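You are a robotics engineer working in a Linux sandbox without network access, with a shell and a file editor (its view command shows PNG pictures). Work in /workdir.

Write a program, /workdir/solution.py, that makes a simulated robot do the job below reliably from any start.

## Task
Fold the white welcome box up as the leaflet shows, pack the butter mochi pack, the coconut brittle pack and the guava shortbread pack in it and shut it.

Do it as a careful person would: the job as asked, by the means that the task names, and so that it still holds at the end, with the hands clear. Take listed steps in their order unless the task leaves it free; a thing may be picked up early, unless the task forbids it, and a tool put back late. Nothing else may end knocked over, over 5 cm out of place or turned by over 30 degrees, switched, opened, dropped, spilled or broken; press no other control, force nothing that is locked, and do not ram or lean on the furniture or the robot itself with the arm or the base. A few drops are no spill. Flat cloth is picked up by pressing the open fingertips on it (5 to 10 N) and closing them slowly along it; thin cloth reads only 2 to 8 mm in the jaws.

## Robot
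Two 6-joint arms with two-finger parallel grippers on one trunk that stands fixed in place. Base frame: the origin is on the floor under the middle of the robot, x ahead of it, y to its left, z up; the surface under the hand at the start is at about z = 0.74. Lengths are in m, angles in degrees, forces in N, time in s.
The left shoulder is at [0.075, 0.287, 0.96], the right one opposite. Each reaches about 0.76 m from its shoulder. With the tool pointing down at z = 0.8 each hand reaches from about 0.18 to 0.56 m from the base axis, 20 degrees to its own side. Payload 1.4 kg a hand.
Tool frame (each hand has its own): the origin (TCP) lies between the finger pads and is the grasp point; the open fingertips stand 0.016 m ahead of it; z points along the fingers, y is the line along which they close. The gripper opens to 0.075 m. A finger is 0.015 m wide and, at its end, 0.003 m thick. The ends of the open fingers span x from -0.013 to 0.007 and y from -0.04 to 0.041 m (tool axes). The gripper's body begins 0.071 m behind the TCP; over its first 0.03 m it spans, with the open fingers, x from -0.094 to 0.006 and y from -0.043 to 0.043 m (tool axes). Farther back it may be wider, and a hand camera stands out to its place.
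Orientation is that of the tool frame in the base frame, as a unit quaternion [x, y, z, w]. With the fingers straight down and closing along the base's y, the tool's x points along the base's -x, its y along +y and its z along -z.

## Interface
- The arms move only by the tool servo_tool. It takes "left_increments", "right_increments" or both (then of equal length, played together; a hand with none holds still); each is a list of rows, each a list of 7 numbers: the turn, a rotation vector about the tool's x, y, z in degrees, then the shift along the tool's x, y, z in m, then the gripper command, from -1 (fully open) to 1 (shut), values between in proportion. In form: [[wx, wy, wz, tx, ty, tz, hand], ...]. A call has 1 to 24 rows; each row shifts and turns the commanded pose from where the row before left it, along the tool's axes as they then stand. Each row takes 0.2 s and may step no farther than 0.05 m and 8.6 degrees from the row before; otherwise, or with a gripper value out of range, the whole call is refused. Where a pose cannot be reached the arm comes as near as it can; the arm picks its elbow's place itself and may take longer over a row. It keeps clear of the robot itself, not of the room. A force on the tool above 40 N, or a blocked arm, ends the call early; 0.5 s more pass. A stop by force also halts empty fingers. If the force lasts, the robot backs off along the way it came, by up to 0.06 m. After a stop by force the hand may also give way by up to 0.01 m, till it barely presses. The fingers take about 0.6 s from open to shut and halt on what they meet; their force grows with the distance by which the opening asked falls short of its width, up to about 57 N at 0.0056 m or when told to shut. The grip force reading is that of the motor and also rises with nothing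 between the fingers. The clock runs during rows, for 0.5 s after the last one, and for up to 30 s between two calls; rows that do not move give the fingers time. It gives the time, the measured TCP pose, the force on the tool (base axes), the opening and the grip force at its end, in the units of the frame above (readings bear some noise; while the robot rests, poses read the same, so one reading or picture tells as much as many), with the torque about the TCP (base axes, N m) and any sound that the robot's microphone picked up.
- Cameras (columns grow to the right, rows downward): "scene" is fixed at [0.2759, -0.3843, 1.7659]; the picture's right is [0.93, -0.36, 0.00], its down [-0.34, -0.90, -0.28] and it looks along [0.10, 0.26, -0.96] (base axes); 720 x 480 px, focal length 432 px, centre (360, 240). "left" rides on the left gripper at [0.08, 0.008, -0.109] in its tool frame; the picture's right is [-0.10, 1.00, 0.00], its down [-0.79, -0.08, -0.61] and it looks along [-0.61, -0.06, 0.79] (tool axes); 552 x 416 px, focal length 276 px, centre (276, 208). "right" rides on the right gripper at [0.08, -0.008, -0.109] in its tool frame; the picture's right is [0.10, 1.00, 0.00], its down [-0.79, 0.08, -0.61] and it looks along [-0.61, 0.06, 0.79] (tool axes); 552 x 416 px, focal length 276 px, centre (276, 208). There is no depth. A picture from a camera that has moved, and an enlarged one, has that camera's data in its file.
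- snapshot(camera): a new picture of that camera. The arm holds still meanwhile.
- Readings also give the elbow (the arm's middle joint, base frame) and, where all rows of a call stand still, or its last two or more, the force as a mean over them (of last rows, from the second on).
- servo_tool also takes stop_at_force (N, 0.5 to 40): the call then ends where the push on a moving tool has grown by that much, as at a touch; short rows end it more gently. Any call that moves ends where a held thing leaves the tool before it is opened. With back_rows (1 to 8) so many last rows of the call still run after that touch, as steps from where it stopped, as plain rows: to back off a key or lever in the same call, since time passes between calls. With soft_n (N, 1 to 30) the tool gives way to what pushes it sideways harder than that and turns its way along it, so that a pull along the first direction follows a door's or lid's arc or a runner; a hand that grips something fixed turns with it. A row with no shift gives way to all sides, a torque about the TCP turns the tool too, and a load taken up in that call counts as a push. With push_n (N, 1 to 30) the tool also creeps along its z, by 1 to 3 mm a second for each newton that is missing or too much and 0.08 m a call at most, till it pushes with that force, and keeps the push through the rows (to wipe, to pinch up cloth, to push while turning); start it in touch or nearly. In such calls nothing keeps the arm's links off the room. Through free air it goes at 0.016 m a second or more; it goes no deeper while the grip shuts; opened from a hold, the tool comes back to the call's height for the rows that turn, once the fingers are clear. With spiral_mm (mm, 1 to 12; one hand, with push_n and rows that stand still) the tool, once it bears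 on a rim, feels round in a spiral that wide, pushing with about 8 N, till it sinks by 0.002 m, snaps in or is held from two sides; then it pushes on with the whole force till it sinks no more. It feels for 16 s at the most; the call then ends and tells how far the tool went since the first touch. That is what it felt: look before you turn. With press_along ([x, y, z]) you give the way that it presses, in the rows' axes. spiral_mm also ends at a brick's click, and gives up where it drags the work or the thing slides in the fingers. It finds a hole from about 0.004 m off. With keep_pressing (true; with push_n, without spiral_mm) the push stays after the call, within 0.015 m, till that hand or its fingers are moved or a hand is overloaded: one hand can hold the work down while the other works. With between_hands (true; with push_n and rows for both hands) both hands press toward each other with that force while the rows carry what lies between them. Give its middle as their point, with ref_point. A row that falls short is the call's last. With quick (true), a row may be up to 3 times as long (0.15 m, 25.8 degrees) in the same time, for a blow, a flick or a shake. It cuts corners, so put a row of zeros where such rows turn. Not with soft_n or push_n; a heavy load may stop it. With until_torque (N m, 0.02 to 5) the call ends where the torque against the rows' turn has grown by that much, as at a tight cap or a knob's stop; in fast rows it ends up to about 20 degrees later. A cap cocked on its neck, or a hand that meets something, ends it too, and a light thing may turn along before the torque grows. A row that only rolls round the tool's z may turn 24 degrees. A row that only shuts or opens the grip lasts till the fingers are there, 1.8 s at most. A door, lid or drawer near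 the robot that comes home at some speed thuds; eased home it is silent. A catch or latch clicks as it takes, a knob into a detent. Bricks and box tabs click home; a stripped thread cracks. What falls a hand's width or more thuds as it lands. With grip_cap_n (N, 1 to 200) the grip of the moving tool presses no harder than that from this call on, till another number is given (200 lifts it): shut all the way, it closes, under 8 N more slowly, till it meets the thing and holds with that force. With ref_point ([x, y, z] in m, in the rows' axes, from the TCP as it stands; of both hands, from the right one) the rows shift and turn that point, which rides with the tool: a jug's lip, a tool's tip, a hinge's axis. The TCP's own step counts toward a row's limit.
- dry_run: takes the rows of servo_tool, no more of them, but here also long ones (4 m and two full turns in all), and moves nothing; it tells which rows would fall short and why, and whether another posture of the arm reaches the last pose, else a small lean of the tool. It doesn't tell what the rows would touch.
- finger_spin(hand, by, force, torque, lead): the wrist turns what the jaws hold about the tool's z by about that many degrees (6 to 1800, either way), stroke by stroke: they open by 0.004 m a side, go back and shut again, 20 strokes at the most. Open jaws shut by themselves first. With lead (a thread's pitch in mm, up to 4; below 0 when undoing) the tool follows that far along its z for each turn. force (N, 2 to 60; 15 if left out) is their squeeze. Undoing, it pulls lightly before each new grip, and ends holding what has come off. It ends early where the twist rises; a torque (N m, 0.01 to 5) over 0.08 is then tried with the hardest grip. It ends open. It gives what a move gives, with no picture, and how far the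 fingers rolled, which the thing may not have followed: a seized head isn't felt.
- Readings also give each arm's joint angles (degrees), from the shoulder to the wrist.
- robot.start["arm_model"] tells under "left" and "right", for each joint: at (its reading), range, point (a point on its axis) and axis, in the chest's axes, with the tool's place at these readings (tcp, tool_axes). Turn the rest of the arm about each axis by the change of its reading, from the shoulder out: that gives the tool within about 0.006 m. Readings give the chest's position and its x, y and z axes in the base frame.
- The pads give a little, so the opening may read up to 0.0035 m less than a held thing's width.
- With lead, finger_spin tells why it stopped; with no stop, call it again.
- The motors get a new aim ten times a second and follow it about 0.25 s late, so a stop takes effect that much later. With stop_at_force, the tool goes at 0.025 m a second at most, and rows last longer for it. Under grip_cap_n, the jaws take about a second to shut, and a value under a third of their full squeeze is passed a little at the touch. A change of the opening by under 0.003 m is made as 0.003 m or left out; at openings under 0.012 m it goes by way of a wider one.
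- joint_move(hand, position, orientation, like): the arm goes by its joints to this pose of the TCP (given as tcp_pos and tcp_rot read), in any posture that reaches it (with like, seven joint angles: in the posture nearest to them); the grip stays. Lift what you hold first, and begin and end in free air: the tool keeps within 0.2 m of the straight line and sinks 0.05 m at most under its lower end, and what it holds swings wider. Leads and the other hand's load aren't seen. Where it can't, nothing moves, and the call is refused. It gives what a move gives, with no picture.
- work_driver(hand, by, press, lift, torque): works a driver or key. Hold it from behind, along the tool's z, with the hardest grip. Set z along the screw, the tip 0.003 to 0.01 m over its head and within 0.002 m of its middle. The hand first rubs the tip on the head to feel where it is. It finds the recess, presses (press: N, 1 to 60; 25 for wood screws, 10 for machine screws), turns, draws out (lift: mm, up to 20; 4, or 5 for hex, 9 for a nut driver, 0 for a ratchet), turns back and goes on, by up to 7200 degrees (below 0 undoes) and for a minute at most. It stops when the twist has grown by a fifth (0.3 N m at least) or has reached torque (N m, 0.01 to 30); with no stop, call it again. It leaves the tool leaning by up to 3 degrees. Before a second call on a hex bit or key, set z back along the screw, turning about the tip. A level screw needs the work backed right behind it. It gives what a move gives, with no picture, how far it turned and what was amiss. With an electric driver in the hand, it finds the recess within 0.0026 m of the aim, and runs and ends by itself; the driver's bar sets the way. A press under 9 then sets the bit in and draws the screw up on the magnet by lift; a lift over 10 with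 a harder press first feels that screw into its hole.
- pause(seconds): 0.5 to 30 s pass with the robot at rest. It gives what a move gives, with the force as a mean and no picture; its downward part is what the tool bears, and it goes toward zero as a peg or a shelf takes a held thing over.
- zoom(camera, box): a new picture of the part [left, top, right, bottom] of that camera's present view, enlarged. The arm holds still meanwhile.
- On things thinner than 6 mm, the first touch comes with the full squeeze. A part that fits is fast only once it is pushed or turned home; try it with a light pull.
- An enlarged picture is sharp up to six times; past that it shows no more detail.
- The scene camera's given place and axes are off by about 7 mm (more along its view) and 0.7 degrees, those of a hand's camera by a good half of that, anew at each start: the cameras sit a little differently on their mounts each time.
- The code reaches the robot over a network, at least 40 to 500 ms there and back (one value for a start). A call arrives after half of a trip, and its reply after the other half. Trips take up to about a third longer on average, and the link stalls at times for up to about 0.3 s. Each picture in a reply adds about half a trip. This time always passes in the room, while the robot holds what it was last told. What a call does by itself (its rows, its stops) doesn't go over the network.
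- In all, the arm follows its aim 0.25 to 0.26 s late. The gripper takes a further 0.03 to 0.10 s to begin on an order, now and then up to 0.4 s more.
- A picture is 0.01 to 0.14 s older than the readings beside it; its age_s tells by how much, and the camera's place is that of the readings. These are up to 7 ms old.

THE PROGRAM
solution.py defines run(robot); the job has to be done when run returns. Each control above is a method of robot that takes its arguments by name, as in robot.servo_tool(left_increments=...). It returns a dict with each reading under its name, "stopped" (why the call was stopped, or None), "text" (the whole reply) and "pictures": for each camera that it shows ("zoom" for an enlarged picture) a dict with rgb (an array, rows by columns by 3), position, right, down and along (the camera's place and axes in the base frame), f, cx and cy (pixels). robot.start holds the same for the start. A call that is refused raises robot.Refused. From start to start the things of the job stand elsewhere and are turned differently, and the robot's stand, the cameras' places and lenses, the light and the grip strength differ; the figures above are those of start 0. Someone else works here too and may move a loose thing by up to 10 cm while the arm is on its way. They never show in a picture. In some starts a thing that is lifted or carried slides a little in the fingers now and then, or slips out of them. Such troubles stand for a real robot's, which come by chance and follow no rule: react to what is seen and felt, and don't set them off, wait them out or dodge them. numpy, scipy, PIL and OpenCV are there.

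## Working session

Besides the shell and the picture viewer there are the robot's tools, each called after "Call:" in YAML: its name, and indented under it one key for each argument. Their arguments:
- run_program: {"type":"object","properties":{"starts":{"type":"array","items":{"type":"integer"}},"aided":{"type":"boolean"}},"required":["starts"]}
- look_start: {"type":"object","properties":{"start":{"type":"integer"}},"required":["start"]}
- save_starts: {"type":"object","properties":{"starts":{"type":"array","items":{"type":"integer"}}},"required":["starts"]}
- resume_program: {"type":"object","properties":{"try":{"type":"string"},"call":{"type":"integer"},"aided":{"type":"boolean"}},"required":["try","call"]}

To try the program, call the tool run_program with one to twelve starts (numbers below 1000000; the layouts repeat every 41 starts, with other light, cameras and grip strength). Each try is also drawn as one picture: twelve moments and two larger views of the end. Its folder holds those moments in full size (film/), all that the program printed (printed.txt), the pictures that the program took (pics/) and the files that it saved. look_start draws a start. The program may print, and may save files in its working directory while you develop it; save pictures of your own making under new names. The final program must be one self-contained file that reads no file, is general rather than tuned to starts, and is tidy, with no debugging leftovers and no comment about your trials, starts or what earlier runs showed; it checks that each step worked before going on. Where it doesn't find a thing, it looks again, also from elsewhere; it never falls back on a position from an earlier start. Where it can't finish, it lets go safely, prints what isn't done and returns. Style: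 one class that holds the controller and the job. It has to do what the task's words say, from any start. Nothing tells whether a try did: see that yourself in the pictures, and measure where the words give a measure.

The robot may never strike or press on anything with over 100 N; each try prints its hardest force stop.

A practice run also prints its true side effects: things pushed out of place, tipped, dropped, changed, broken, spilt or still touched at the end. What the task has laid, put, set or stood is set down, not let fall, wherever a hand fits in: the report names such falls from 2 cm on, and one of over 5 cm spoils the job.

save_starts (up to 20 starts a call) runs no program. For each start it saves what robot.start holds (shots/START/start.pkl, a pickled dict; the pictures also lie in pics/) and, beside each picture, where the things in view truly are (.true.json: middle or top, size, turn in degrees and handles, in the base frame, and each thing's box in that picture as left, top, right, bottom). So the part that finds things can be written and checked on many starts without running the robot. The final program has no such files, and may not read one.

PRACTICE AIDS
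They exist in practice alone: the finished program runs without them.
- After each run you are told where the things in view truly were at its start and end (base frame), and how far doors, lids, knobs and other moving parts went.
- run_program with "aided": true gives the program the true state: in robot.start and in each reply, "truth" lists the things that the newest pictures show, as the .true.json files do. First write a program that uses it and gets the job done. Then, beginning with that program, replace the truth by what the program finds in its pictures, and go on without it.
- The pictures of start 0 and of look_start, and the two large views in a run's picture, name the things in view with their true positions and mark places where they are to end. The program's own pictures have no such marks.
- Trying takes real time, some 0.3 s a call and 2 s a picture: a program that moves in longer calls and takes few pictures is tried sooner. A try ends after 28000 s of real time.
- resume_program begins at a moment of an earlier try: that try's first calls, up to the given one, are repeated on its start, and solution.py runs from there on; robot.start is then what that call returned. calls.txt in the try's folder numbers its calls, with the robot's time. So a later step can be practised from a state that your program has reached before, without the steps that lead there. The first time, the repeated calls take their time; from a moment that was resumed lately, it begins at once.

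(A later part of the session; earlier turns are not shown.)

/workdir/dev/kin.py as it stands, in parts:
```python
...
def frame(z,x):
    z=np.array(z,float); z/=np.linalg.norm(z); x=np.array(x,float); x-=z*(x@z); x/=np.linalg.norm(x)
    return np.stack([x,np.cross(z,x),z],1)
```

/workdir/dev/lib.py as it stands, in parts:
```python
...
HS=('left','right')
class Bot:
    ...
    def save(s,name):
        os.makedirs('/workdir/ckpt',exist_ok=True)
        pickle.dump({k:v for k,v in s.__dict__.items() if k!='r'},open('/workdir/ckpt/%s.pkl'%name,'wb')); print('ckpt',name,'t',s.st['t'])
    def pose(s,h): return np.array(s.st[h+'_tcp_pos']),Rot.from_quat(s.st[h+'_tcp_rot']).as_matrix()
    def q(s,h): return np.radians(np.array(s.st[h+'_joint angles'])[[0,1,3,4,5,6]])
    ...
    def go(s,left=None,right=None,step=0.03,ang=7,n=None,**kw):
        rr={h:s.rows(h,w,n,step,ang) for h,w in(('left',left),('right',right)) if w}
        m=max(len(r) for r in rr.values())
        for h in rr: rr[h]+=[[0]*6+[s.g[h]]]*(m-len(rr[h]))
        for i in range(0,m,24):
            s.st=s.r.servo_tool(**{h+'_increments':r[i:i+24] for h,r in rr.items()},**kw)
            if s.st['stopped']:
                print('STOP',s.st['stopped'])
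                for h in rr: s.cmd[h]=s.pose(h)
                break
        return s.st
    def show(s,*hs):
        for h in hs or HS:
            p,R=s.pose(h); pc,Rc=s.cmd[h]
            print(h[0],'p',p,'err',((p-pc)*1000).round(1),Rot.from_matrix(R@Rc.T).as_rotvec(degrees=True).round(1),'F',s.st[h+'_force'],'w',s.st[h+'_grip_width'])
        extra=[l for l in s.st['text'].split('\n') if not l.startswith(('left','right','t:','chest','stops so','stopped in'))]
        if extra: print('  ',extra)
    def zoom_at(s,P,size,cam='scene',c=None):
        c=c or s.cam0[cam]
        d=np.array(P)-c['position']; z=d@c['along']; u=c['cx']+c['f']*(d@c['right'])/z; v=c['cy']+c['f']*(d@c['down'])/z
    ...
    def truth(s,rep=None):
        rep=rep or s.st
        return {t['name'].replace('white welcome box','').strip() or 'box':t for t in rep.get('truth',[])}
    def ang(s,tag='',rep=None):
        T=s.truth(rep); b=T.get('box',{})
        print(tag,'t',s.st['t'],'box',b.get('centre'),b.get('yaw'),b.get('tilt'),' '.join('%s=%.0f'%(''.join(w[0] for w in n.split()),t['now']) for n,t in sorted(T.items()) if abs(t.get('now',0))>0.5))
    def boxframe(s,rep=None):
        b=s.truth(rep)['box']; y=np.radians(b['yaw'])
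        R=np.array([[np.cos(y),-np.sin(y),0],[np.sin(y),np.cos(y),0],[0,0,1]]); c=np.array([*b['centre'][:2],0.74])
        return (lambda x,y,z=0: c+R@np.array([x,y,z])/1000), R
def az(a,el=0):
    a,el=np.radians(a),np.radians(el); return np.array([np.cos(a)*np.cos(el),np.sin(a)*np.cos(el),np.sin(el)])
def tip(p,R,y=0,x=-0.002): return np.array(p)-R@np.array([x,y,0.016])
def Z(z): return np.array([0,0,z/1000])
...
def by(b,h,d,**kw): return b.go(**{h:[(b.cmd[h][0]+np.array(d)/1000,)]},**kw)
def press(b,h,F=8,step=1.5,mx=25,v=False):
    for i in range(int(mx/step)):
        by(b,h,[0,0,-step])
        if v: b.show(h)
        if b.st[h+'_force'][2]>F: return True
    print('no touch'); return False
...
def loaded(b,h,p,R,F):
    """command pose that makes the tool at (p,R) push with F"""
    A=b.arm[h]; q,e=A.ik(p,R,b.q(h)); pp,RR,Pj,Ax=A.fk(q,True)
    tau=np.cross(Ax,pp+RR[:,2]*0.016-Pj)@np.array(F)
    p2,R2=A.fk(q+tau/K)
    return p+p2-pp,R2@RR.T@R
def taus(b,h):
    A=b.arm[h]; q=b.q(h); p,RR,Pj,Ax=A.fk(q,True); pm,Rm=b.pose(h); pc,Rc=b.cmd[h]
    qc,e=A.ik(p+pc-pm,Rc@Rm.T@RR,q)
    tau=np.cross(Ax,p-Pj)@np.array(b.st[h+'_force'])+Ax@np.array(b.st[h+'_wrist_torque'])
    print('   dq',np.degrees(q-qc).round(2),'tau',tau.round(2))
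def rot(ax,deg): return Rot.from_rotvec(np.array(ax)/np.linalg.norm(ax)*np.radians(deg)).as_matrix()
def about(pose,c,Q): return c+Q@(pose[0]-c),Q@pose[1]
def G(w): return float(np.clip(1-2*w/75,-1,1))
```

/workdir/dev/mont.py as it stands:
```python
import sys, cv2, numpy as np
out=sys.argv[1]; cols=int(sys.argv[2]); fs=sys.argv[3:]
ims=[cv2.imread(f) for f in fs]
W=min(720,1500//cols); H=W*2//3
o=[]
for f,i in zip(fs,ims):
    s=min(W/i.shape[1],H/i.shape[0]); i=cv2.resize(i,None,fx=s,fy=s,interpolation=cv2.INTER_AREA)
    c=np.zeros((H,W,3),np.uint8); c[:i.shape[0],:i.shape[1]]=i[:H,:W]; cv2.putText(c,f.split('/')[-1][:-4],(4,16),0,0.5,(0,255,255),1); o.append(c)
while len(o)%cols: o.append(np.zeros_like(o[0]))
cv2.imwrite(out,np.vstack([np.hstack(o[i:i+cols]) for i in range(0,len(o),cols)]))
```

Call:
resume_program:
  try: "runs/011_start5"
  call: 19
  aided: true

```text
start 5: the program ran to its end; ended at 105 s after 28 calls; force stops 0; side effects: wb box is still touched; picture: runs/013_start5/film.png
truly, at the start (base frame, m): white welcome box middle [0.519, -0.19, 0.741], turned 170.0 degrees; butter mochi pack middle [0.431, 0.134, 0.751], turned 91.0 degrees; white welcome box inside top [0.519, -0.191, 0.743], turned 170.0 degrees; coconut brittle pack middle [0.577, 0.183, 0.749], turned -99.0 degrees; guava shortbread pack middle [0.583, 0.083, 0.75], turned -98.0 degrees; white welcome box right side middle [0.41, -0.171, 0.741], turned to 0.0 degrees (shut 90.0, open 0.0); white welcome box right front ear middle [0.43, -0.056, 0.741], turned to -0.0 degrees (shut 90.0, open 0.0); white welcome box inner wall middle [0.547, -0.022, 0.741], turned to 0.0 degrees (shut 90.0, open 0.0); white welcome box right back ear middle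 [0.391, -0.285, 0.741], turned to 0.0 degrees (shut 90.0, open 0.0); white welcome box wall top middle [0.543, -0.049, 0.741], turned to -0.0 degrees (shut 90.0, open 0.0); white welcome box front wall middle [0.538, -0.076, 0.741], turned to -0.0 degrees (shut 90.0, open 0.0); white welcome box back wall middle [0.5, -0.304, 0.741], turned to -0.0 degrees (shut 90.0, open 0.0); white welcome box right lid wing middle [0.382, -0.399, 0.741], turned to 0.0 degrees (shut 90.0, open 0.0); white welcome box left front ear middle [0.648, -0.092, 0.741], turned to -0.0 degrees (shut 90.0, open 0.0)
truly, at the end (base frame, m): white welcome box middle [0.43, -0.149, 0.741], turned 177.0 degrees; butter mochi pack middle [0.431, 0.134, 0.751], turned 91.0 degrees; white welcome box inside top [0.43, -0.151, 0.743], turned 177.0 degrees; coconut brittle pack middle [0.577, 0.183, 0.749], turned -99.0 degrees; guava shortbread pack middle [0.583, 0.083, 0.75], turned -98.0 degrees; white welcome box front wall middle [0.437, -0.033, 0.742], turned to 0.0 degrees (shut 90.0, open 0.0); white welcome box wall top middle [0.438, -0.006, 0.742], turned to -0.0 degrees (shut 90.0, open 0.0); white welcome box left front ear middle [0.547, -0.038, 0.742], turned to -0.0 degrees (shut 90.0, open 0.0); white welcome box right side middle [0.32, -0.143, 0.742], turned to 0.0 degrees (shut 90.0, open 0.0); white welcome box left side middle [0.541, -0.155, 0.742], turned to 0.0 degrees (shut 90.0, open 0.0); white welcome box inner wall middle [0.44, 0.021, 0.742], turned to -0.0 degrees (shut 90.0, open 0.0); white welcome box right back ear middle [0.313, -0.258, 0.742], turned to 0.1 degrees (shut 90.0, open 0.0); white welcome box right front ear middle [0.326, -0.025, 0.742], turned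 to 0.0 degrees (shut 90.0, open 0.0); white welcome box back wall middle [0.423, -0.265, 0.741], turned to 0.0 degrees (shut 90.0, open 0.0); white welcome box left back ear middle [0.534, -0.27, 0.742], turned to 0.0 degrees (shut 90.0, open 0.0); white welcome box right lid wing middle [0.316, -0.372, 0.742], turned to 0.0 degrees (shut 90.0, open 0.0)
truly, parts that move: white welcome box right side turns from 90 (shut) to 0 (open) degrees: 0 at the start, 0 to 0 on the way, 0 at the end; white welcome box right front ear turns from 90 (shut) to 0 (open) degrees: -0 at the start, -0 to 0.1 on the way, 0 at the end; white welcome box inner wall turns from 90 (shut) to 0 (open) degrees: 0 at the start, 0 to 0 on the way, -0 at the end; white welcome box right back ear turns from 90 (shut) to 0 (open) degrees: 0 at the start, 0 to 0.1 on the way, 0.1 at the end; white welcome box wall top turns from 90 (shut) to 0 (open) degrees: -0 at the start, -0 to -0 on the way, -0 at the end; white welcome box front wall turns from 90 (shut) to 0 (open) degrees: -0 at the start, -0 to -0 on the way, 0 at the end; white welcome box back wall turns from 90 (shut) to 0 (open) degrees: -0 at the start, -0 to -0 on the way, 0 at the end; white welcome box right lid wing turns from 90 (shut) to 0 (open) degrees: 0 at the start, 0 to 0 on the way, 0 at the end
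r p [ 0.5134 -0.2112  0.7567] err [ 1.9 -1.7  5. ] [-0.5 -0.7 -0.2] F [3.3, 1.2, 6.8] w 0.0
r p [ 0.3952 -0.151   0.757 ] err [14.  -2.1  4. ] [-1.1 -3.6  0.8] F [0.1, -1.8, 6.3] w 0.0
 t 24.2 box [0.43, -0.148, 0.741] 177.0 0 
l p [ 0.4637 -0.0794  0.7574] err [ 26.8 -24.5  29.3] [-6.2 -6.4 -0.2] F [-4.4, 2.3, 23.3] w 0.0
r p [ 0.2672 -0.1711  0.7737] err [-0.1  0.5 31.4] [0.1 0.3 0.3] F [-0.4, 1.0, 2.2] w 0.0
 t 31.3 box [0.43, -0.149, 0.741] 177.0 0 
ckpt c t 31.3
 t 32.2 box [0.43, -0.149, 0.741] 177.0 0 
r p [ 0.2948 -0.1732  0.7777] err [ 0.5  0.7 32.2] [0.2 0.  0.3] F [2.2, 1.9, -3.5] w 0.0
   top 0.0 t 35.0 box [0.43, -0.149, 0.741] 177.0 0 
r p [ 0.2934 -0.1733  0.7834] err [-0.   0.6 31.3] [ 0.5 -0.   0.3] F [1.1, 1.3, -3.3] w 0.0
   top 0.0 t 38.9 box [0.43, -0.149, 0.741] 177.0 0 
r p [ 0.2942 -0.1735  0.7936] err [-0.1  0.4 31.5] [0.4 0.  0.2] F [0.0, -0.8, -3.3] w 0.0
   top 0.0 t 44.0 box [0.43, -0.149, 0.741] 177.0 0 
r p [ 0.2994 -0.1748  0.8059] err [ 0.  -0.6 31.5] [ 0.4 -0.3 -0.2] F [-0.7, 1.5, -3.1] w 0.0
   top 0.0 t 50.8 box [0.43, -0.149, 0.741] 177.0 0 
r p [ 0.3079 -0.1756  0.8164] err [-0.5 -0.9 32.2] [ 0.3 -0.4 -0.2] F [-0.8, 0.7, -3.6] w 0.0
   top 0.0 t 58.5 box [0.43, -0.149, 0.741] 177.0 0 
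r p [ 0.3259 -0.1763  0.8258] err [-0.8 -0.7 32. ] [ 0.2 -0.3 -0.3] F [-0.2, 0.2, -3.3] w 0.0
   top 0.0 t 66.8 box [0.43, -0.149, 0.741] 177.0 0 
r p [ 0.3465 -0.1786  0.8238] err [-0.8 -1.9 32.9] [ 0.1 -0.1 -0.3] F [-3.9, -1.9, 2.2] w 0.0
   top 0.0 t 75.1 box [0.43, -0.149, 0.741] 177.0 0 
r p [ 0.3604 -0.1787  0.8126] err [-1.1 -1.2 31.8] [-0.  -0.  -0.3] F [-2.5, -0.4, 2.3] w 0.0
   top 0.0 t 83.3 box [0.43, -0.149, 0.741] 177.0 0 
later t 104.6 box [0.43, -0.149, 0.741] 177.0 0 
ckpt d t 104.6
```

```bash
cd /workdir; python3 - <<'EOF'
s=open('dev/lib.py').read()
s=s.replace("""            if s.st['stopped']:
                print('STOP',s.st['stopped'])""","""            extra=[l for l in s.st['text'].split('\\n') if not l.startswith(tuple(h+x for h in HS for x in ('_',' joints allow'))+('t:','chest','stops so'))]
            if extra: print('  >>',extra)
            if s.st['stopped']:""")
s=s.replace("""        extra=[l for l in s.st['text'].split('\\n') if not l.startswith(('left','right','t:','chest','stops so','stopped in'))]
        if extra: print('  ',extra)
""","")
open('dev/lib.py','w').write(s)
EOF
cat runs/013_start5/calls.txt | sed -n 18,32p
cat > solution.py <<'EOF'
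import sys; sys.path.insert(0,'/workdir/dev')
from lib import *
def run(robot):
    b=Bot(robot,'c'); h='right'
    b.cmd[h]=b.pose(h)
    print(robot.dry_run(right_increments=[[0,0,0,*map(float,b.cmd[h][1].T@[0,0,-0.01]),1]]*4)['text'])
    by(b,h,[0,0,-35]); b.show(h); print(b.q(h)*57.3)
    robot.snapshot(camera='scene')
EOF
```

```text
18 16.4 s servo_tool
19 17.2 s servo_tool
20 18.4 s servo_tool
21 19.7 s servo_tool
22 20.5 s servo_tool
23 24.2 s servo_tool
24 25.4 s servo_tool
25 27.8 s servo_tool
26 30.3 s servo_tool
27 31.3 s servo_tool
28 32.2 s servo_tool
29 33.4 s servo_tool
30 35.0 s servo_tool
31 36.9 s servo_tool
32 38.9 s servo_tool
```

Call:
resume_program:
  try: "runs/013_start5"
  call: 27
  aided: true

```text
start 5: the program ran to its end; ended at 32 s after 3 calls; force stops 0; side effects: wb box is still touched; picture: runs/014_start5/film.png
truly, at the start (base frame, m): white welcome box middle [0.519, -0.19, 0.741], turned 170.0 degrees; butter mochi pack middle [0.431, 0.134, 0.751], turned 91.0 degrees; white welcome box inside top [0.519, -0.191, 0.743], turned 170.0 degrees; coconut brittle pack middle [0.577, 0.183, 0.749], turned -99.0 degrees; guava shortbread pack middle [0.583, 0.083, 0.75], turned -98.0 degrees; white welcome box right side middle [0.41, -0.171, 0.741], turned to 0.0 degrees (shut 90.0, open 0.0); white welcome box right front ear middle [0.43, -0.056, 0.741], turned to -0.0 degrees (shut 90.0, open 0.0); white welcome box inner wall middle [0.547, -0.022, 0.741], turned to 0.0 degrees (shut 90.0, open 0.0); white welcome box right back ear middle [0.391, -0.285, 0.741], turned to 0.0 degrees (shut 90.0, open 0.0); white welcome box wall top middle [0.543, -0.049, 0.741], turned to -0.0 degrees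 (shut 90.0, open 0.0); white welcome box front wall middle [0.538, -0.076, 0.741], turned to -0.0 degrees (shut 90.0, open 0.0); white welcome box back wall middle [0.5, -0.304, 0.741], turned to -0.0 degrees (shut 90.0, open 0.0); white welcome box right lid wing middle [0.382, -0.399, 0.741], turned to 0.0 degrees (shut 90.0, open 0.0); white welcome box left front ear middle [0.648, -0.092, 0.741], turned to -0.0 degrees (shut 90.0, open 0.0)
truly, at the end (base frame, m): white welcome box middle [0.43, -0.149, 0.741], turned 177.0 degrees; butter mochi pack middle [0.431, 0.134, 0.751], turned 91.0 degrees; white welcome box inside top [0.429, -0.15, 0.743], turned 177.0 degrees; coconut brittle pack middle [0.577, 0.183, 0.749], turned -99.0 degrees; guava shortbread pack middle [0.583, 0.083, 0.75], turned -98.0 degrees; white welcome box front wall middle [0.436, -0.033, 0.742], turned to 0.0 degrees (shut 90.0, open 0.0); white welcome box right side middle [0.319, -0.142, 0.742], turned to 0.0 degrees (shut 90.0, open 0.0); white welcome box wall top middle [0.438, -0.006, 0.742], turned to 0.0 degrees (shut 90.0, open 0.0); white welcome box left front ear middle [0.546, -0.037, 0.742], turned to 0.0 degrees (shut 90.0, open 0.0); white welcome box right back ear middle [0.313, -0.257, 0.742], turned to 0.1 degrees (shut 90.0, open 0.0); white welcome box left side middle [0.54, -0.155, 0.742], turned to 0.0 degrees (shut 90.0, open 0.0); white welcome box inner wall middle [0.439, 0.021, 0.742], turned to 0.0 degrees (shut 90.0, open 0.0); white welcome box right front ear middle [0.326, -0.025, 0.742], turned to 0.1 degrees (shut 90.0, open 0.0); white welcome box back wall middle [0.423, -0.264, 0.741], turned to 0.0 degrees (shut 90.0, open 0.0); white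 welcome box left back ear middle [0.533, -0.27, 0.742], turned to 0.0 degrees (shut 90.0, open 0.0); white welcome box right lid wing middle [0.316, -0.372, 0.742], turned to 0.0 degrees (shut 90.0, open 0.0)
truly, parts that move: white welcome box right side turns from 90 (shut) to 0 (open) degrees: 0 at the start, 0 to 0 on the way, 0 at the end; white welcome box right front ear turns from 90 (shut) to 0 (open) degrees: -0 at the start, -0 to 0.1 on the way, 0.1 at the end; white welcome box inner wall turns from 90 (shut) to 0 (open) degrees: 0 at the start, 0 to 0 on the way, 0 at the end; white welcome box right back ear turns from 90 (shut) to 0 (open) degrees: 0 at the start, 0 to 0.1 on the way, 0.1 at the end; white welcome box wall top turns from 90 (shut) to 0 (open) degrees: -0 at the start, -0 to -0 on the way, 0 at the end; white welcome box front wall turns from 90 (shut) to 0 (open) degrees: -0 at the start, -0 to -0 on the way, 0 at the end; white welcome box back wall turns from 90 (shut) to 0 (open) degrees: -0 at the start, -0 to -0 on the way, 0 at the end; white welcome box right lid wing turns from 90 (shut) to 0 (open) degrees: 0 at the start, 0 to 0 on the way, 0 at the end
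right hand would fall short: row 1, 2, 3, 4 (row 1: the arm would meet the robot's body; short by 0.01 m and 0.0 degrees; no clear posture reaches the last pose from here; it does with the tool turned by [-8.0, 11.0, -7.0] degrees about the base axes)
  >> ["right hand out of reach, approached as far as the arm can: row 1 (row 1: the arm would meet the robot's body; short by 0.017 m and 0.0 degrees)"]
r p [ 0.2672 -0.1711  0.7737] err [ 0.  0. 35.] [0. 0. 0.] F [-0.7, -0.3, 2.6] w 0.0
[ 59.8044  18.1013 157.9116 -16.9012 124.5092 -34.0025]
```

```bash
cd /workdir; python3 - <<'EOF'
s=open('dev/lib.py').read()
s=s.replace("""            if s.st['stopped']:
""","""            for h in rr:
                if h+' hand out of reach' in s.st['text']: s.cmd[h]=s.pose(h)
            if s.st['stopped']:
""")
open('dev/lib.py','w').write(s)
EOF
cat > solution.py <<'EOF'
import sys; sys.path.insert(0,'/workdir/dev')
from lib import *
def run(robot):
    b=Bot(robot,'c'); h='right'
    b.cmd[h]=b.pose(h)
    B,Rb=b.boxframe(); d=-Rb[:,0]; t=np.radians(20)
    RR=frame(d*np.sin(t)+np.array([0,0,-np.cos(t)]),Rb[:,1])
    b.go(right=[(tip(B(155,50,30),RR),RR,1),(tip(B(155,50,-15),RR),)]); b.show(h)
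    def arc(a):
        r=38 if a<90 else 40; a=np.radians(a); return tip(B(86.5+r*np.cos(a),50,1.5+r*np.sin(a))+(-d*np.sin(a)-Z(1000)*np.cos(a))*0.005,RR)
    a=-20; b.go(right=[(tip(B(140,50,-15),RR),)]); b.ang(); b.show(h)
    for top in (-5,5,20,40,60,90,120,145):
        b.go(right=[(arc(x),) for x in np.arange(a,top+1,5)]); b.show('right'); r1=b.truth()['right side']['now']
        a=max(-20,top-70)
        b.go(right=[(arc(x),) for x in np.arange(top,a-1,-5)]); 
        p=b.cmd[h][0]; by(b,h,-d*15); b.ang('   top %.1f'%r1); b.go(right=[(p,)])
    by(b,h,-d*20); b.ang('later')
    b.r.pause(seconds=20); b.go(right=[(None,)]); b.ang('later')
    robot.snapshot(camera='right')
    b.save('d')
EOF
```

```text
(no output)
```

Call:
resume_program:
  try: "runs/013_start5"
  call: 27
  aided: true

```text
start 5: the program ran to its end; ended at 118 s after 38 calls; force stops 1, the hardest at 45 N; side effects: wb box is still touched; picture: runs/015_start5/film.png
truly, at the start (base frame, m): white welcome box middle [0.519, -0.19, 0.741], turned 170.0 degrees; butter mochi pack middle [0.431, 0.134, 0.751], turned 91.0 degrees; white welcome box inside top [0.519, -0.191, 0.743], turned 170.0 degrees; coconut brittle pack middle [0.577, 0.183, 0.749], turned -99.0 degrees; guava shortbread pack middle [0.583, 0.083, 0.75], turned -98.0 degrees; white welcome box right side middle [0.41, -0.171, 0.741], turned to 0.0 degrees (shut 90.0, open 0.0); white welcome box right front ear middle [0.43, -0.056, 0.741], turned to -0.0 degrees (shut 90.0, open 0.0); white welcome box inner wall middle [0.547, -0.022, 0.741], turned to 0.0 degrees (shut 90.0, open 0.0); white welcome box right back ear middle [0.391, -0.285, 0.741], turned to 0.0 degrees (shut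 90.0, open 0.0); white welcome box wall top middle [0.543, -0.049, 0.741], turned to -0.0 degrees (shut 90.0, open 0.0); white welcome box front wall middle [0.538, -0.076, 0.741], turned to -0.0 degrees (shut 90.0, open 0.0); white welcome box back wall middle [0.5, -0.304, 0.741], turned to -0.0 degrees (shut 90.0, open 0.0); white welcome box right lid wing middle [0.382, -0.399, 0.741], turned to 0.0 degrees (shut 90.0, open 0.0); white welcome box left front ear middle [0.648, -0.092, 0.741], turned to -0.0 degrees (shut 90.0, open 0.0)
truly, at the end (base frame, m): white welcome box middle [0.423, -0.152, 0.745], turned -179.0 degrees; butter mochi pack middle [0.431, 0.134, 0.751], turned 91.0 degrees; white welcome box inside top [0.423, -0.154, 0.746], turned -179.0 degrees; coconut brittle pack middle [0.577, 0.183, 0.749], turned -99.0 degrees; guava shortbread pack middle [0.583, 0.083, 0.75], turned -98.0 degrees; white welcome box right side middle [0.314, -0.153, 0.739], turned to -20.8 degrees (shut 90.0, open 0.0); white welcome box front wall middle [0.422, -0.036, 0.745], turned to 1.0 degrees (shut 90.0, open 0.0); white welcome box left front ear middle [0.532, -0.034, 0.742], turned to 0.5 degrees (shut 90.0, open 0.0); white welcome box right back ear middle [0.315, -0.268, 0.74], turned to 1.4 degrees (shut 90.0, open 0.0); white welcome box wall top middle [0.422, -0.009, 0.745], turned to -0.0 degrees (shut 90.0, open 0.0); white welcome box left side middle [0.534, -0.151, 0.742], turned to 1.8 degrees (shut 90.0, open 0.0); white welcome box inner wall middle [0.421, 0.018, 0.745], turned to -0.0 degrees (shut 90.0, open 0.0); white welcome box back wall middle [0.424, -0.268, 0.745], turned to -0.2 degrees (shut 90.0, open 0.0); white welcome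 box right front ear middle [0.312, -0.036, 0.74], turned to 1.3 degrees (shut 90.0, open 0.0); white welcome box right lid wing middle [0.324, -0.382, 0.748], turned to 0.0 degrees (shut 90.0, open 0.0); white welcome box left back ear middle [0.534, -0.266, 0.742], turned to 0.2 degrees (shut 90.0, open 0.0)
truly, parts that move: white welcome box right side turns from 90 (shut) to 0 (open) degrees: 0 at the start, -56.1 to 6.7 on the way, -20.8 at the end; white welcome box right front ear turns from 90 (shut) to 0 (open) degrees: -0 at the start, -0 to 1.9 on the way, 1.3 at the end; white welcome box inner wall turns from 90 (shut) to 0 (open) degrees: 0 at the start, 0 to 0 on the way, -0 at the end; white welcome box right back ear turns from 90 (shut) to 0 (open) degrees: 0 at the start, 0 to 2.5 on the way, 1.4 at the end; white welcome box wall top turns from 90 (shut) to 0 (open) degrees: -0 at the start, -0 to -0 on the way, -0 at the end; white welcome box front wall turns from 90 (shut) to 0 (open) degrees: -0 at the start, -0 to 1.4 on the way, 1 at the end; white welcome box back wall turns from 90 (shut) to 0 (open) degrees: -0 at the start, -0.4 to 2 on the way, -0.2 at the end; white welcome box right lid wing turns from 90 (shut) to 0 (open) degrees: 0 at the start, 0 to 0 on the way, 0 at the end
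r p [ 0.2676 -0.1926  0.7417] err [ 0.6 -0.1  1.7] [ 0.1 -0.8 -0.7] F [-0.8, 1.0, 3.6] w 0.0
 t 33.6 box [0.43, -0.149, 0.741] 177.0 0 
r p [ 0.2819 -0.1938  0.7413] err [-0.1 -0.5  1.3] [-0.1 -0.8 -0.7] F [-2.4, -0.1, 2.8] w 0.0
r p [ 0.2887 -0.1983  0.7456] err [-9.4 -4.1 -2.6] [-0.3  1.5 -0.9] F [1.4, 2.2, -4.5] w 0.0
   top 6.7 t 37.2 box [0.433, -0.15, 0.741] 178.0 0 
r p [ 0.2905 -0.1966  0.7523] err [-6.7 -2.5 -2.6] [-0.1  1.4 -0.2] F [1.1, 0.0, -4.7] w 0.0
   top 5.9 t 42.2 box [0.435, -0.151, 0.741] 179.0 0 
r p [ 0.2972 -0.1933  0.7648] err [-0.9  0.9 -0. ] [ 0.7 -0.1 -0.3] F [0.6, -0.6, -3.3] w 0.0
  >> ['stopped in row 9 (right hand): the force on the tool passed its limit at 45 N (the readings are from after the stop); the commanded pose is now the measured one']
   top 1.0 t 48.6 box [0.436, -0.151, 0.744] -180.0 1 ls=1 rbe=1 rfe=1 rs=-10
r p [ 0.3026 -0.1956  0.7731] err [-0.6 -1.2 -4. ] [ 0.3  0.6 -0.2] F [-0.2, 1.4, -2.3] w 0.0
   top -17.3 t 56.4 box [0.427, -0.151, 0.75] -180.0 6 bw=1 fw=1 ls=6 rbe=2 rfe=1 rs=-45
r p [ 0.3111 -0.197   0.7832] err [-1.  -2.1 -3.7] [-0.2  0.2 -0.4] F [-0.8, 1.4, -2.8] w 0.0
   top -23.0 t 65.5 box [0.423, -0.152, 0.746] -179.0 2 fw=1 ls=2 rbe=1 rfe=1 rs=-27
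r p [ 0.3302 -0.1974  0.7937] err [-0.2 -1.5 -2.8] [-0.   0.1 -0.3] F [-0.7, 0.9, 0.3] w 0.0
   top -22.8 t 75.3 box [0.423, -0.152, 0.745] -179.0 2 fw=1 ls=2 rbe=1 rfe=1 rs=-22
r p [ 0.3499 -0.1995  0.791 ] err [-1.2 -2.6 -2.7] [-0.2  0.4 -0.4] F [-3.3, -1.3, 1.4] w 0.0
   top -21.5 t 85.2 box [0.423, -0.152, 0.745] -179.0 2 fw=1 ls=2 rbe=1 rfe=1 rs=-21
r p [ 0.3626 -0.2007  0.7814] err [-2.7 -3.  -2.2] [-0.3  0.4 -0.4] F [-3.7, -0.9, 2.7] w 0.0
   top -21.1 t 94.8 box [0.423, -0.152, 0.745] -179.0 2 fw=1 ls=2 rbe=1 rfe=1 rs=-21
later t 96.3 box [0.423, -0.152, 0.745] -179.0 2 fw=1 ls=2 rbe=1 rfe=1 rs=-21
later t 117.7 box [0.423, -0.152, 0.745] -179.0 2 fw=1 ls=2 rbe=1 rfe=1 rs=-21
ckpt d t 117.7
```

```bash
cd /workdir; cat > solution.py <<'EOF'
import sys; sys.path.insert(0,'/workdir/dev')
from lib import *
def run(robot):
    b=Bot(robot,'a'); h='right'
    B,Rb=b.boxframe()
    d=-Rb[:,0]; ax=np.cross(d,[0,0,-1])
    if (np.cross(ax,-d))[2]<0: ax=-ax
    R=frame([0,0,-1],Rb[:,1])
    def rep(t=''):
        T=np.array(b.st[h+'_wrist_torque']); F=np.array(b.st[h+'_force']); p=b.pose(h)[0]
        print(t,'phi %.1f'%(Rot.from_matrix(b.pose(h)[1]@R.T).as_rotvec(degrees=True)@ax),'Fd %.1f Fz %.1f T %.2f w %.1f gf %.1f'%(F@d,F[2],T@ax,b.st[h+'_grip_width']*1000,b.st[h+'_grip_force']),'rs',b.truth()['right side']['now'],b.truth()['box']['centre'],b.truth()['box']['tilt'])
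    p=np.array([0.4152,-0.1740,0.7560]); c=p-Z(16)
    P0=about((p,R),c,rot(ax,-1.3))
    b.go(right=[loaded(b,h,*P0,[0,0,-32])]); rep()
    b.go(right=[(None,None,1)],grip_cap_n=16); rep('sq')
    w0=b.st[h+'_grip_width']; cB=c+d*(w0/2+0.002)
    for a in (2,4,6,8,10,12,14,16,18,21,24,27,30,33,36,39,42):
        w=b.st[h+'_grip_width']
        b.go(right=[loaded(b,h,*about((P0[0]+d*(w0-w)/2,P0[1]),cB,rot(ax,a)),[0,0,-30])],n=4); rep(a)
        if a>5 and b.truth()['right side']['now']<a: break
    robot.snapshot(camera='right')
    b.save('b')
    b.go(right=[(None,None,-1)],n=4); rep('open')
    by(b,h,[0,0,80]); rep('up')
    robot.pause(seconds=10); by(b,h,[0,0,1]); rep('later')
EOF
```

```text
(no output)
```

Call:
resume_program:
  try: "runs/011_start5"
  call: 19
  aided: true

```text
start 5: the program ran to its end; ended at 46 s after 13 calls; force stops 0; side effects: none; picture: runs/016_start5/film.png
truly, at the start (base frame, m): white welcome box middle [0.519, -0.19, 0.741], turned 170.0 degrees; butter mochi pack middle [0.431, 0.134, 0.751], turned 91.0 degrees; white welcome box inside top [0.519, -0.191, 0.743], turned 170.0 degrees; coconut brittle pack middle [0.577, 0.183, 0.749], turned -99.0 degrees; guava shortbread pack middle [0.583, 0.083, 0.75], turned -98.0 degrees; white welcome box right side middle [0.41, -0.171, 0.741], turned to 0.0 degrees (shut 90.0, open 0.0); white welcome box right front ear middle [0.43, -0.056, 0.741], turned to -0.0 degrees (shut 90.0, open 0.0); white welcome box inner wall middle [0.547, -0.022, 0.741], turned to 0.0 degrees (shut 90.0, open 0.0); white welcome box right back ear middle [0.391, -0.285, 0.741], turned to 0.0 degrees (shut 90.0, open 0.0); white welcome box wall top middle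 [0.543, -0.049, 0.741], turned to -0.0 degrees (shut 90.0, open 0.0); white welcome box front wall middle [0.538, -0.076, 0.741], turned to -0.0 degrees (shut 90.0, open 0.0); white welcome box back wall middle [0.5, -0.304, 0.741], turned to -0.0 degrees (shut 90.0, open 0.0); white welcome box right lid wing middle [0.382, -0.399, 0.741], turned to 0.0 degrees (shut 90.0, open 0.0); white welcome box left front ear middle [0.648, -0.092, 0.741], turned to -0.0 degrees (shut 90.0, open 0.0)
truly, at the end (base frame, m): white welcome box middle [0.516, -0.189, 0.742], turned 171.0 degrees; butter mochi pack middle [0.431, 0.134, 0.751], turned 91.0 degrees; white welcome box inside top [0.516, -0.191, 0.743], turned 171.0 degrees; coconut brittle pack middle [0.577, 0.183, 0.749], turned -99.0 degrees; guava shortbread pack middle [0.583, 0.083, 0.75], turned -98.0 degrees; white welcome box right side middle [0.407, -0.171, 0.742], turned to 0.2 degrees (shut 90.0, open 0.0); white welcome box right front ear middle [0.426, -0.055, 0.742], turned to 0.0 degrees (shut 90.0, open 0.0); white welcome box right back ear middle [0.388, -0.285, 0.742], turned to 0.0 degrees (shut 90.0, open 0.0); white welcome box front wall middle [0.535, -0.075, 0.742], turned to 0.0 degrees (shut 90.0, open 0.0); white welcome box back wall middle [0.497, -0.303, 0.741], turned to -0.0 degrees (shut 90.0, open 0.0); white welcome box wall top middle [0.539, -0.048, 0.742], turned to 0.0 degrees (shut 90.0, open 0.0); white welcome box inner wall middle [0.543, -0.021, 0.742], turned to 0.0 degrees (shut 90.0, open 0.0); white welcome box left side middle [0.625, -0.207, 0.742], turned to 0.0 degrees (shut 90.0, open 0.0); white welcome box left front ear middle [0.644, -0.091, 0.742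], turned to 0.0 degrees (shut 90.0, open 0.0); white welcome box left back ear middle [0.607, -0.32, 0.742], turned to 0.0 degrees (shut 90.0, open 0.0); white welcome box right lid wing middle [0.38, -0.399, 0.742], turned to 0.0 degrees (shut 90.0, open 0.0)
truly, parts that move: white welcome box right side turns from 90 (shut) to 0 (open) degrees: 0 at the start, 0 to 13.5 on the way, 0.2 at the end; white welcome box right front ear turns from 90 (shut) to 0 (open) degrees: -0 at the start, -0 to -0 on the way, 0 at the end; white welcome box inner wall turns from 90 (shut) to 0 (open) degrees: 0 at the start, 0 to 0 on the way, 0 at the end; white welcome box right back ear turns from 90 (shut) to 0 (open) degrees: 0 at the start, 0 to 0 on the way, 0 at the end; white welcome box wall top turns from 90 (shut) to 0 (open) degrees: -0 at the start, -0 to -0 on the way, 0 at the end; white welcome box front wall turns from 90 (shut) to 0 (open) degrees: -0 at the start, -0 to -0 on the way, 0 at the end; white welcome box back wall turns from 90 (shut) to 0 (open) degrees: -0 at the start, -0 to -0 on the way, -0 at the end; white welcome box right lid wing turns from 90 (shut) to 0 (open) degrees: 0 at the start, 0 to 0 on the way, 0 at the end
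 phi -0.7 Fd 3.7 Fz 24.1 T 0.79 w 74.5 gf 0.0 rs 0.0 [0.519, -0.19, 0.742] 0
sq phi -0.7 Fd -1.7 Fz 25.7 T -0.30 w 67.2 gf 12.4 rs 0.0 [0.516, -0.189, 0.741] 0
2 phi 0.4 Fd -6.5 Fz 22.3 T -0.91 w 67.2 gf 14.9 rs 1.9 [0.516, -0.189, 0.741] 0
4 phi 2.7 Fd -6.4 Fz 22.7 T -0.95 w 66.8 gf 14.3 rs 5.3 [0.516, -0.189, 0.741] 0
6 phi 4.3 Fd -7.6 Fz 23.3 T -1.06 w 66.8 gf 14.1 rs 7.7 [0.516, -0.189, 0.741] 0
8 phi 6.3 Fd -6.7 Fz 24.2 T -1.10 w 66.5 gf 12.3 rs 10.5 [0.516, -0.189, 0.741] 0
10 phi 8.5 Fd -7.4 Fz 23.4 T -1.09 w 66.1 gf 14.2 rs 13.5 [0.516, -0.189, 0.741] 0
12 phi 9.0 Fd -2.8 Fz 21.8 T -0.61 w 45.5 gf 0.1 rs 0.2 [0.516, -0.189, 0.741] 0
ckpt b t 32.3
open phi 12.0 Fd -5.8 Fz 26.6 T -0.99 w 74.2 gf 0.0 rs 0.2 [0.516, -0.189, 0.741] 0
up phi 8.9 Fd 1.6 Fz -2.7 T -0.06 w 74.9 gf 0.0 rs 0.2 [0.516, -0.189, 0.742] 0
later phi 8.8 Fd -0.1 Fz -0.4 T -0.05 w 74.9 gf 0.1 rs 0.2 [0.516, -0.189, 0.742] 0
```

```bash
cd /workdir; python3 - <<'EOF'
s=open('solution.py').read()
s=s.replace("(2,4,6,8,10,12,14,16,18,21,24,27,30,33,36,39,42)","(2,5,8,9,10,10.5,11,11.5)")
s=s.replace("n=4); rep(a)","n=2); rep(a)\n        if a in (2,8,10,11): robot.zoom(camera='right',box=[140,140,260,230]); robot.zoom(camera='right',box=[300,140,420,230])")
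s=s[:s.index("    b.save('b')")]
open('solution.py','w').write(s)
EOF
```

```text
(no output)
```

Call:
resume_program:
  try: "runs/011_start5"
  call: 19
  aided: true

```text
start 5: the program ran to its end; ended at 34 s after 19 calls; force stops 0; side effects: wb box is still touched; picture: runs/017_start5/film.png
truly, at the start (base frame, m): white welcome box middle [0.519, -0.19, 0.741], turned 170.0 degrees; butter mochi pack middle [0.431, 0.134, 0.751], turned 91.0 degrees; white welcome box inside top [0.519, -0.191, 0.743], turned 170.0 degrees; coconut brittle pack middle [0.577, 0.183, 0.749], turned -99.0 degrees; guava shortbread pack middle [0.583, 0.083, 0.75], turned -98.0 degrees; white welcome box right side middle [0.41, -0.171, 0.741], turned to 0.0 degrees (shut 90.0, open 0.0); white welcome box right front ear middle [0.43, -0.056, 0.741], turned to -0.0 degrees (shut 90.0, open 0.0); white welcome box inner wall middle [0.547, -0.022, 0.741], turned to 0.0 degrees (shut 90.0, open 0.0); white welcome box right back ear middle [0.391, -0.285, 0.741], turned to 0.0 degrees (shut 90.0, open 0.0); white welcome box wall top middle [0.543, -0.049, 0.741], turned to -0.0 degrees (shut 90.0, open 0.0); white welcome box front wall middle [0.538, -0.076, 0.741], turned to -0.0 degrees (shut 90.0, open 0.0); white welcome box back wall middle [0.5, -0.304, 0.741], turned to -0.0 degrees (shut 90.0, open 0.0); white welcome box right lid wing middle [0.382, -0.399, 0.741], turned to 0.0 degrees (shut 90.0, open 0.0); white welcome box left front ear middle [0.648, -0.092, 0.741], turned to -0.0 degrees (shut 90.0, open 0.0)
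truly, at the end (base frame, m): white welcome box middle [0.516, -0.189, 0.741], turned 171.0 degrees; butter mochi pack middle [0.431, 0.134, 0.751], turned 91.0 degrees; white welcome box inside top [0.515, -0.191, 0.743], turned 171.0 degrees; coconut brittle pack middle [0.577, 0.183, 0.749], turned -99.0 degrees; guava shortbread pack middle [0.583, 0.083, 0.75], turned -98.0 degrees; white welcome box right side middle [0.406, -0.171, 0.742], turned to 0.1 degrees (shut 90.0, open 0.0); white welcome box right back ear middle [0.388, -0.285, 0.742], turned to 0.0 degrees (shut 90.0, open 0.0); white welcome box right front ear middle [0.425, -0.055, 0.742], turned to 0.0 degrees (shut 90.0, open 0.0); white welcome box back wall middle [0.497, -0.303, 0.741], turned to 0.0 degrees (shut 90.0, open 0.0); white welcome box front wall middle [0.534, -0.075, 0.742], turned to 0.0 degrees (shut 90.0, open 0.0); white welcome box wall top middle [0.539, -0.048, 0.742], turned to -0.0 degrees (shut 90.0, open 0.0); white welcome box inner wall middle [0.543, -0.021, 0.742], turned to -0.0 degrees (shut 90.0, open 0.0); white welcome box left side middle [0.625, -0.207, 0.742], turned to 0.0 degrees (shut 90.0, open 0.0); white welcome box right lid wing middle [0.38, -0.399, 0.742], turned to 0.0 degrees (shut 90.0, open 0.0); white welcome box left back ear middle [0.606, -0.32, 0.742], turned to 0.0 degrees (shut 90.0, open 0.0); white welcome box left front ear middle [0.644, -0.091, 0.742], turned to 0.0 degrees (shut 90.0, open 0.0)
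truly, parts that move: white welcome box right side turns from 90 (shut) to 0 (open) degrees: 0 at the start, 0 to 14.3 on the way, 0.1 at the end; white welcome box right front ear turns from 90 (shut) to 0 (open) degrees: -0 at the start, -0 to -0 on the way, 0 at the end; white welcome box inner wall turns from 90 (shut) to 0 (open) degrees: 0 at the start, 0 to 0 on the way, -0 at the end; white welcome box right back ear turns from 90 (shut) to 0 (open) degrees: 0 at the start, 0 to 0 on the way, 0 at the end; white welcome box wall top turns from 90 (shut) to 0 (open) degrees: -0 at the start, -0 to -0 on the way, -0 at the end; white welcome box front wall turns from 90 (shut) to 0 (open) degrees: -0 at the start, -0 to -0 on the way, 0 at the end; white welcome box back wall turns from 90 (shut) to 0 (open) degrees: -0 at the start, -0 to -0 on the way, 0 at the end; white welcome box right lid wing turns from 90 (shut) to 0 (open) degrees: 0 at the start, 0 to 0 on the way, 0 at the end
 phi -0.7 Fd 3.7 Fz 24.0 T 0.78 w 74.5 gf 0.0 rs 0.0 [0.519, -0.19, 0.742] 0
sq phi -0.7 Fd -1.7 Fz 24.8 T -0.37 w 66.8 gf 13.1 rs 0.1 [0.516, -0.189, 0.741] 0
2 phi 0.6 Fd -6.1 Fz 22.7 T -0.90 w 66.5 gf 15.2 rs 2.3 [0.516, -0.189, 0.741] 0
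5 phi 3.4 Fd -6.8 Fz 22.5 T -1.00 w 66.5 gf 14.1 rs 6.4 [0.516, -0.189, 0.741] 0
8 phi 6.5 Fd -6.0 Fz 23.2 T -1.06 w 66.1 gf 12.9 rs 10.7 [0.516, -0.189, 0.741] 0
9 phi 7.7 Fd -6.2 Fz 24.5 T -1.07 w 66.1 gf 14.4 rs 12.4 [0.516, -0.189, 0.741] 0
10 phi 8.3 Fd -6.8 Fz 25.5 T -1.12 w 66.1 gf 14.6 rs 13.3 [0.516, -0.189, 0.741] 0
10.5 phi 8.6 Fd -7.0 Fz 24.5 T -1.03 w 65.8 gf 14.0 rs 13.6 [0.516, -0.189, 0.741] 0
11 phi 9.4 Fd -6.7 Fz 22.6 T -1.00 w 65.8 gf 13.2 rs 14.3 [0.516, -0.189, 0.741] 0
11.5 phi 8.4 Fd -1.0 Fz 18.3 T -0.57 w 45.1 gf 0.0 rs 0.1 [0.516, -0.189, 0.741] 0
```

```bash
cd /workdir; d=$(ls -d runs/* | tail -1); python3 dev/mont.py pics/a.png 3 $(ls $d/pics/*.png | tail -9)
```

```text
(no output)
```

View /workdir/pics/a.png

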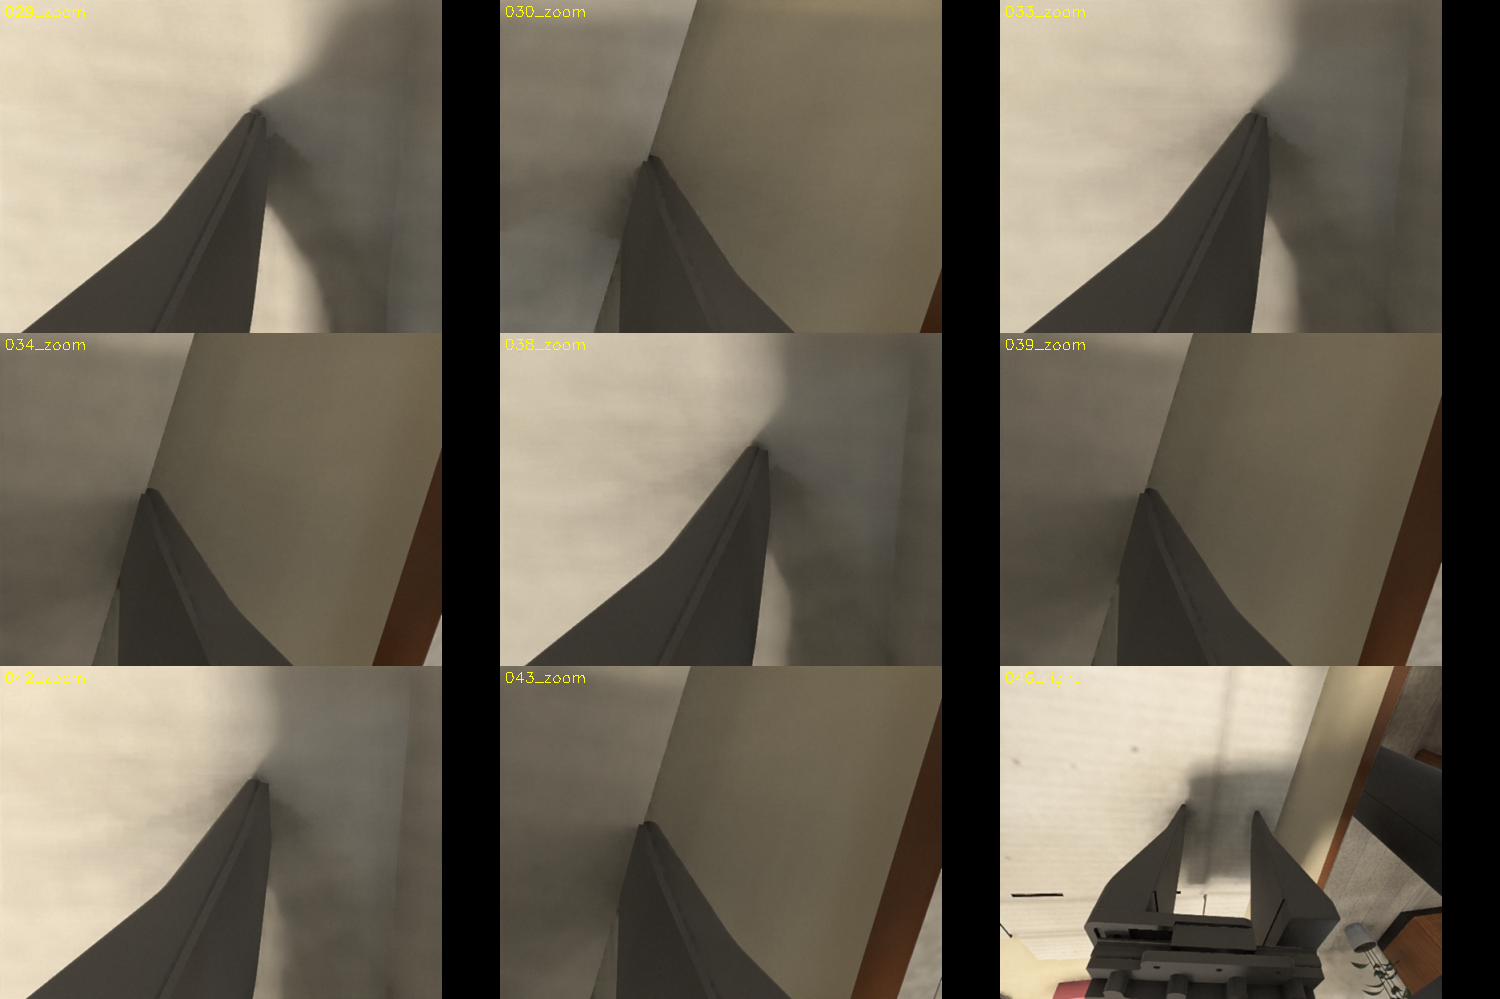

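```bash
cd /workdir; cat > solution.py <<'EOF'
import sys; sys.path.insert(0,'/workdir/dev')
from lib import *
def run(robot):
    b=Bot(robot,'c'); h='right'
    b.cmd[h]=b.pose(h)
    by(b,h,[0,0,60])
    # push the blank back from the edge with the left hand
    p,R=b.pose('left'); R=frame(az(-48,-55),az(138)); p=p+Z(6)
    p=p+[0.075,0.02,0]
    b.go(left=[loaded(b,'left',p,R,[6,0,-16])],step=0.01); b.go(left=[loaded(b,'left',p,R,[0,0,-26])]); b.ang(); b.show('left')
    b.save('e')
    for lean,g,N in ((8,G(50),10),(20,G(50),10),(32,G(50),10),(16,1,10),(20,G(50),5)):
        B,Rb=b.boxframe(); d=-Rb[:,0]; t=np.radians(lean)
        RR=frame(d*np.sin(t)+np.array([0,0,-np.cos(t)]),Rb[:,1])
        yo=-np.sign(RR[:,1]@d)*(0.025 if g<1 else -0.003)
        T=lambda P: tip(P,RR,yo)
        b.go(right=[(T(B(141,45,30)),RR,g),(T(B(141,45,5)),RR)])
        press(b,h,5,1); z0=(b.pose(h)[0]-T(B(141,45,0)))[2]*1000+0.7
        b.go(right=[loaded(b,h,T(B(135,45,z0)),RR,N*d+[0,0,-3])],n=4); b.show(h)
        e=((b.pose(h)[0]-T(B(135,45,0)))@-d)*1000
        out=[]
        for a in (4,8,12,16,20,25,30,40,50,60):
            s,c=np.sin(np.radians(a)),np.cos(np.radians(a))
            b.go(right=[loaded(b,h,T(B(86.5+e+48.5*c,45,z0+48.5*s)),RR,N*(c*d-s*Z(1000))+3*(s*d+c*Z(1000)))],n=3)
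            out.append(b.truth()['right side']['now'])
            if out[-1]<a-8: break
        print(lean,g,N,'z0 %.1f e %.1f'%(z0,e),out)
        b.go(right=[(b.pose(h)[0]-d*0.03+Z(20),RR)]); b.ang('rest')
        if b.truth()['right side']['now']>5: break
    b.save('f')
EOF
```

```text
(no output)
```

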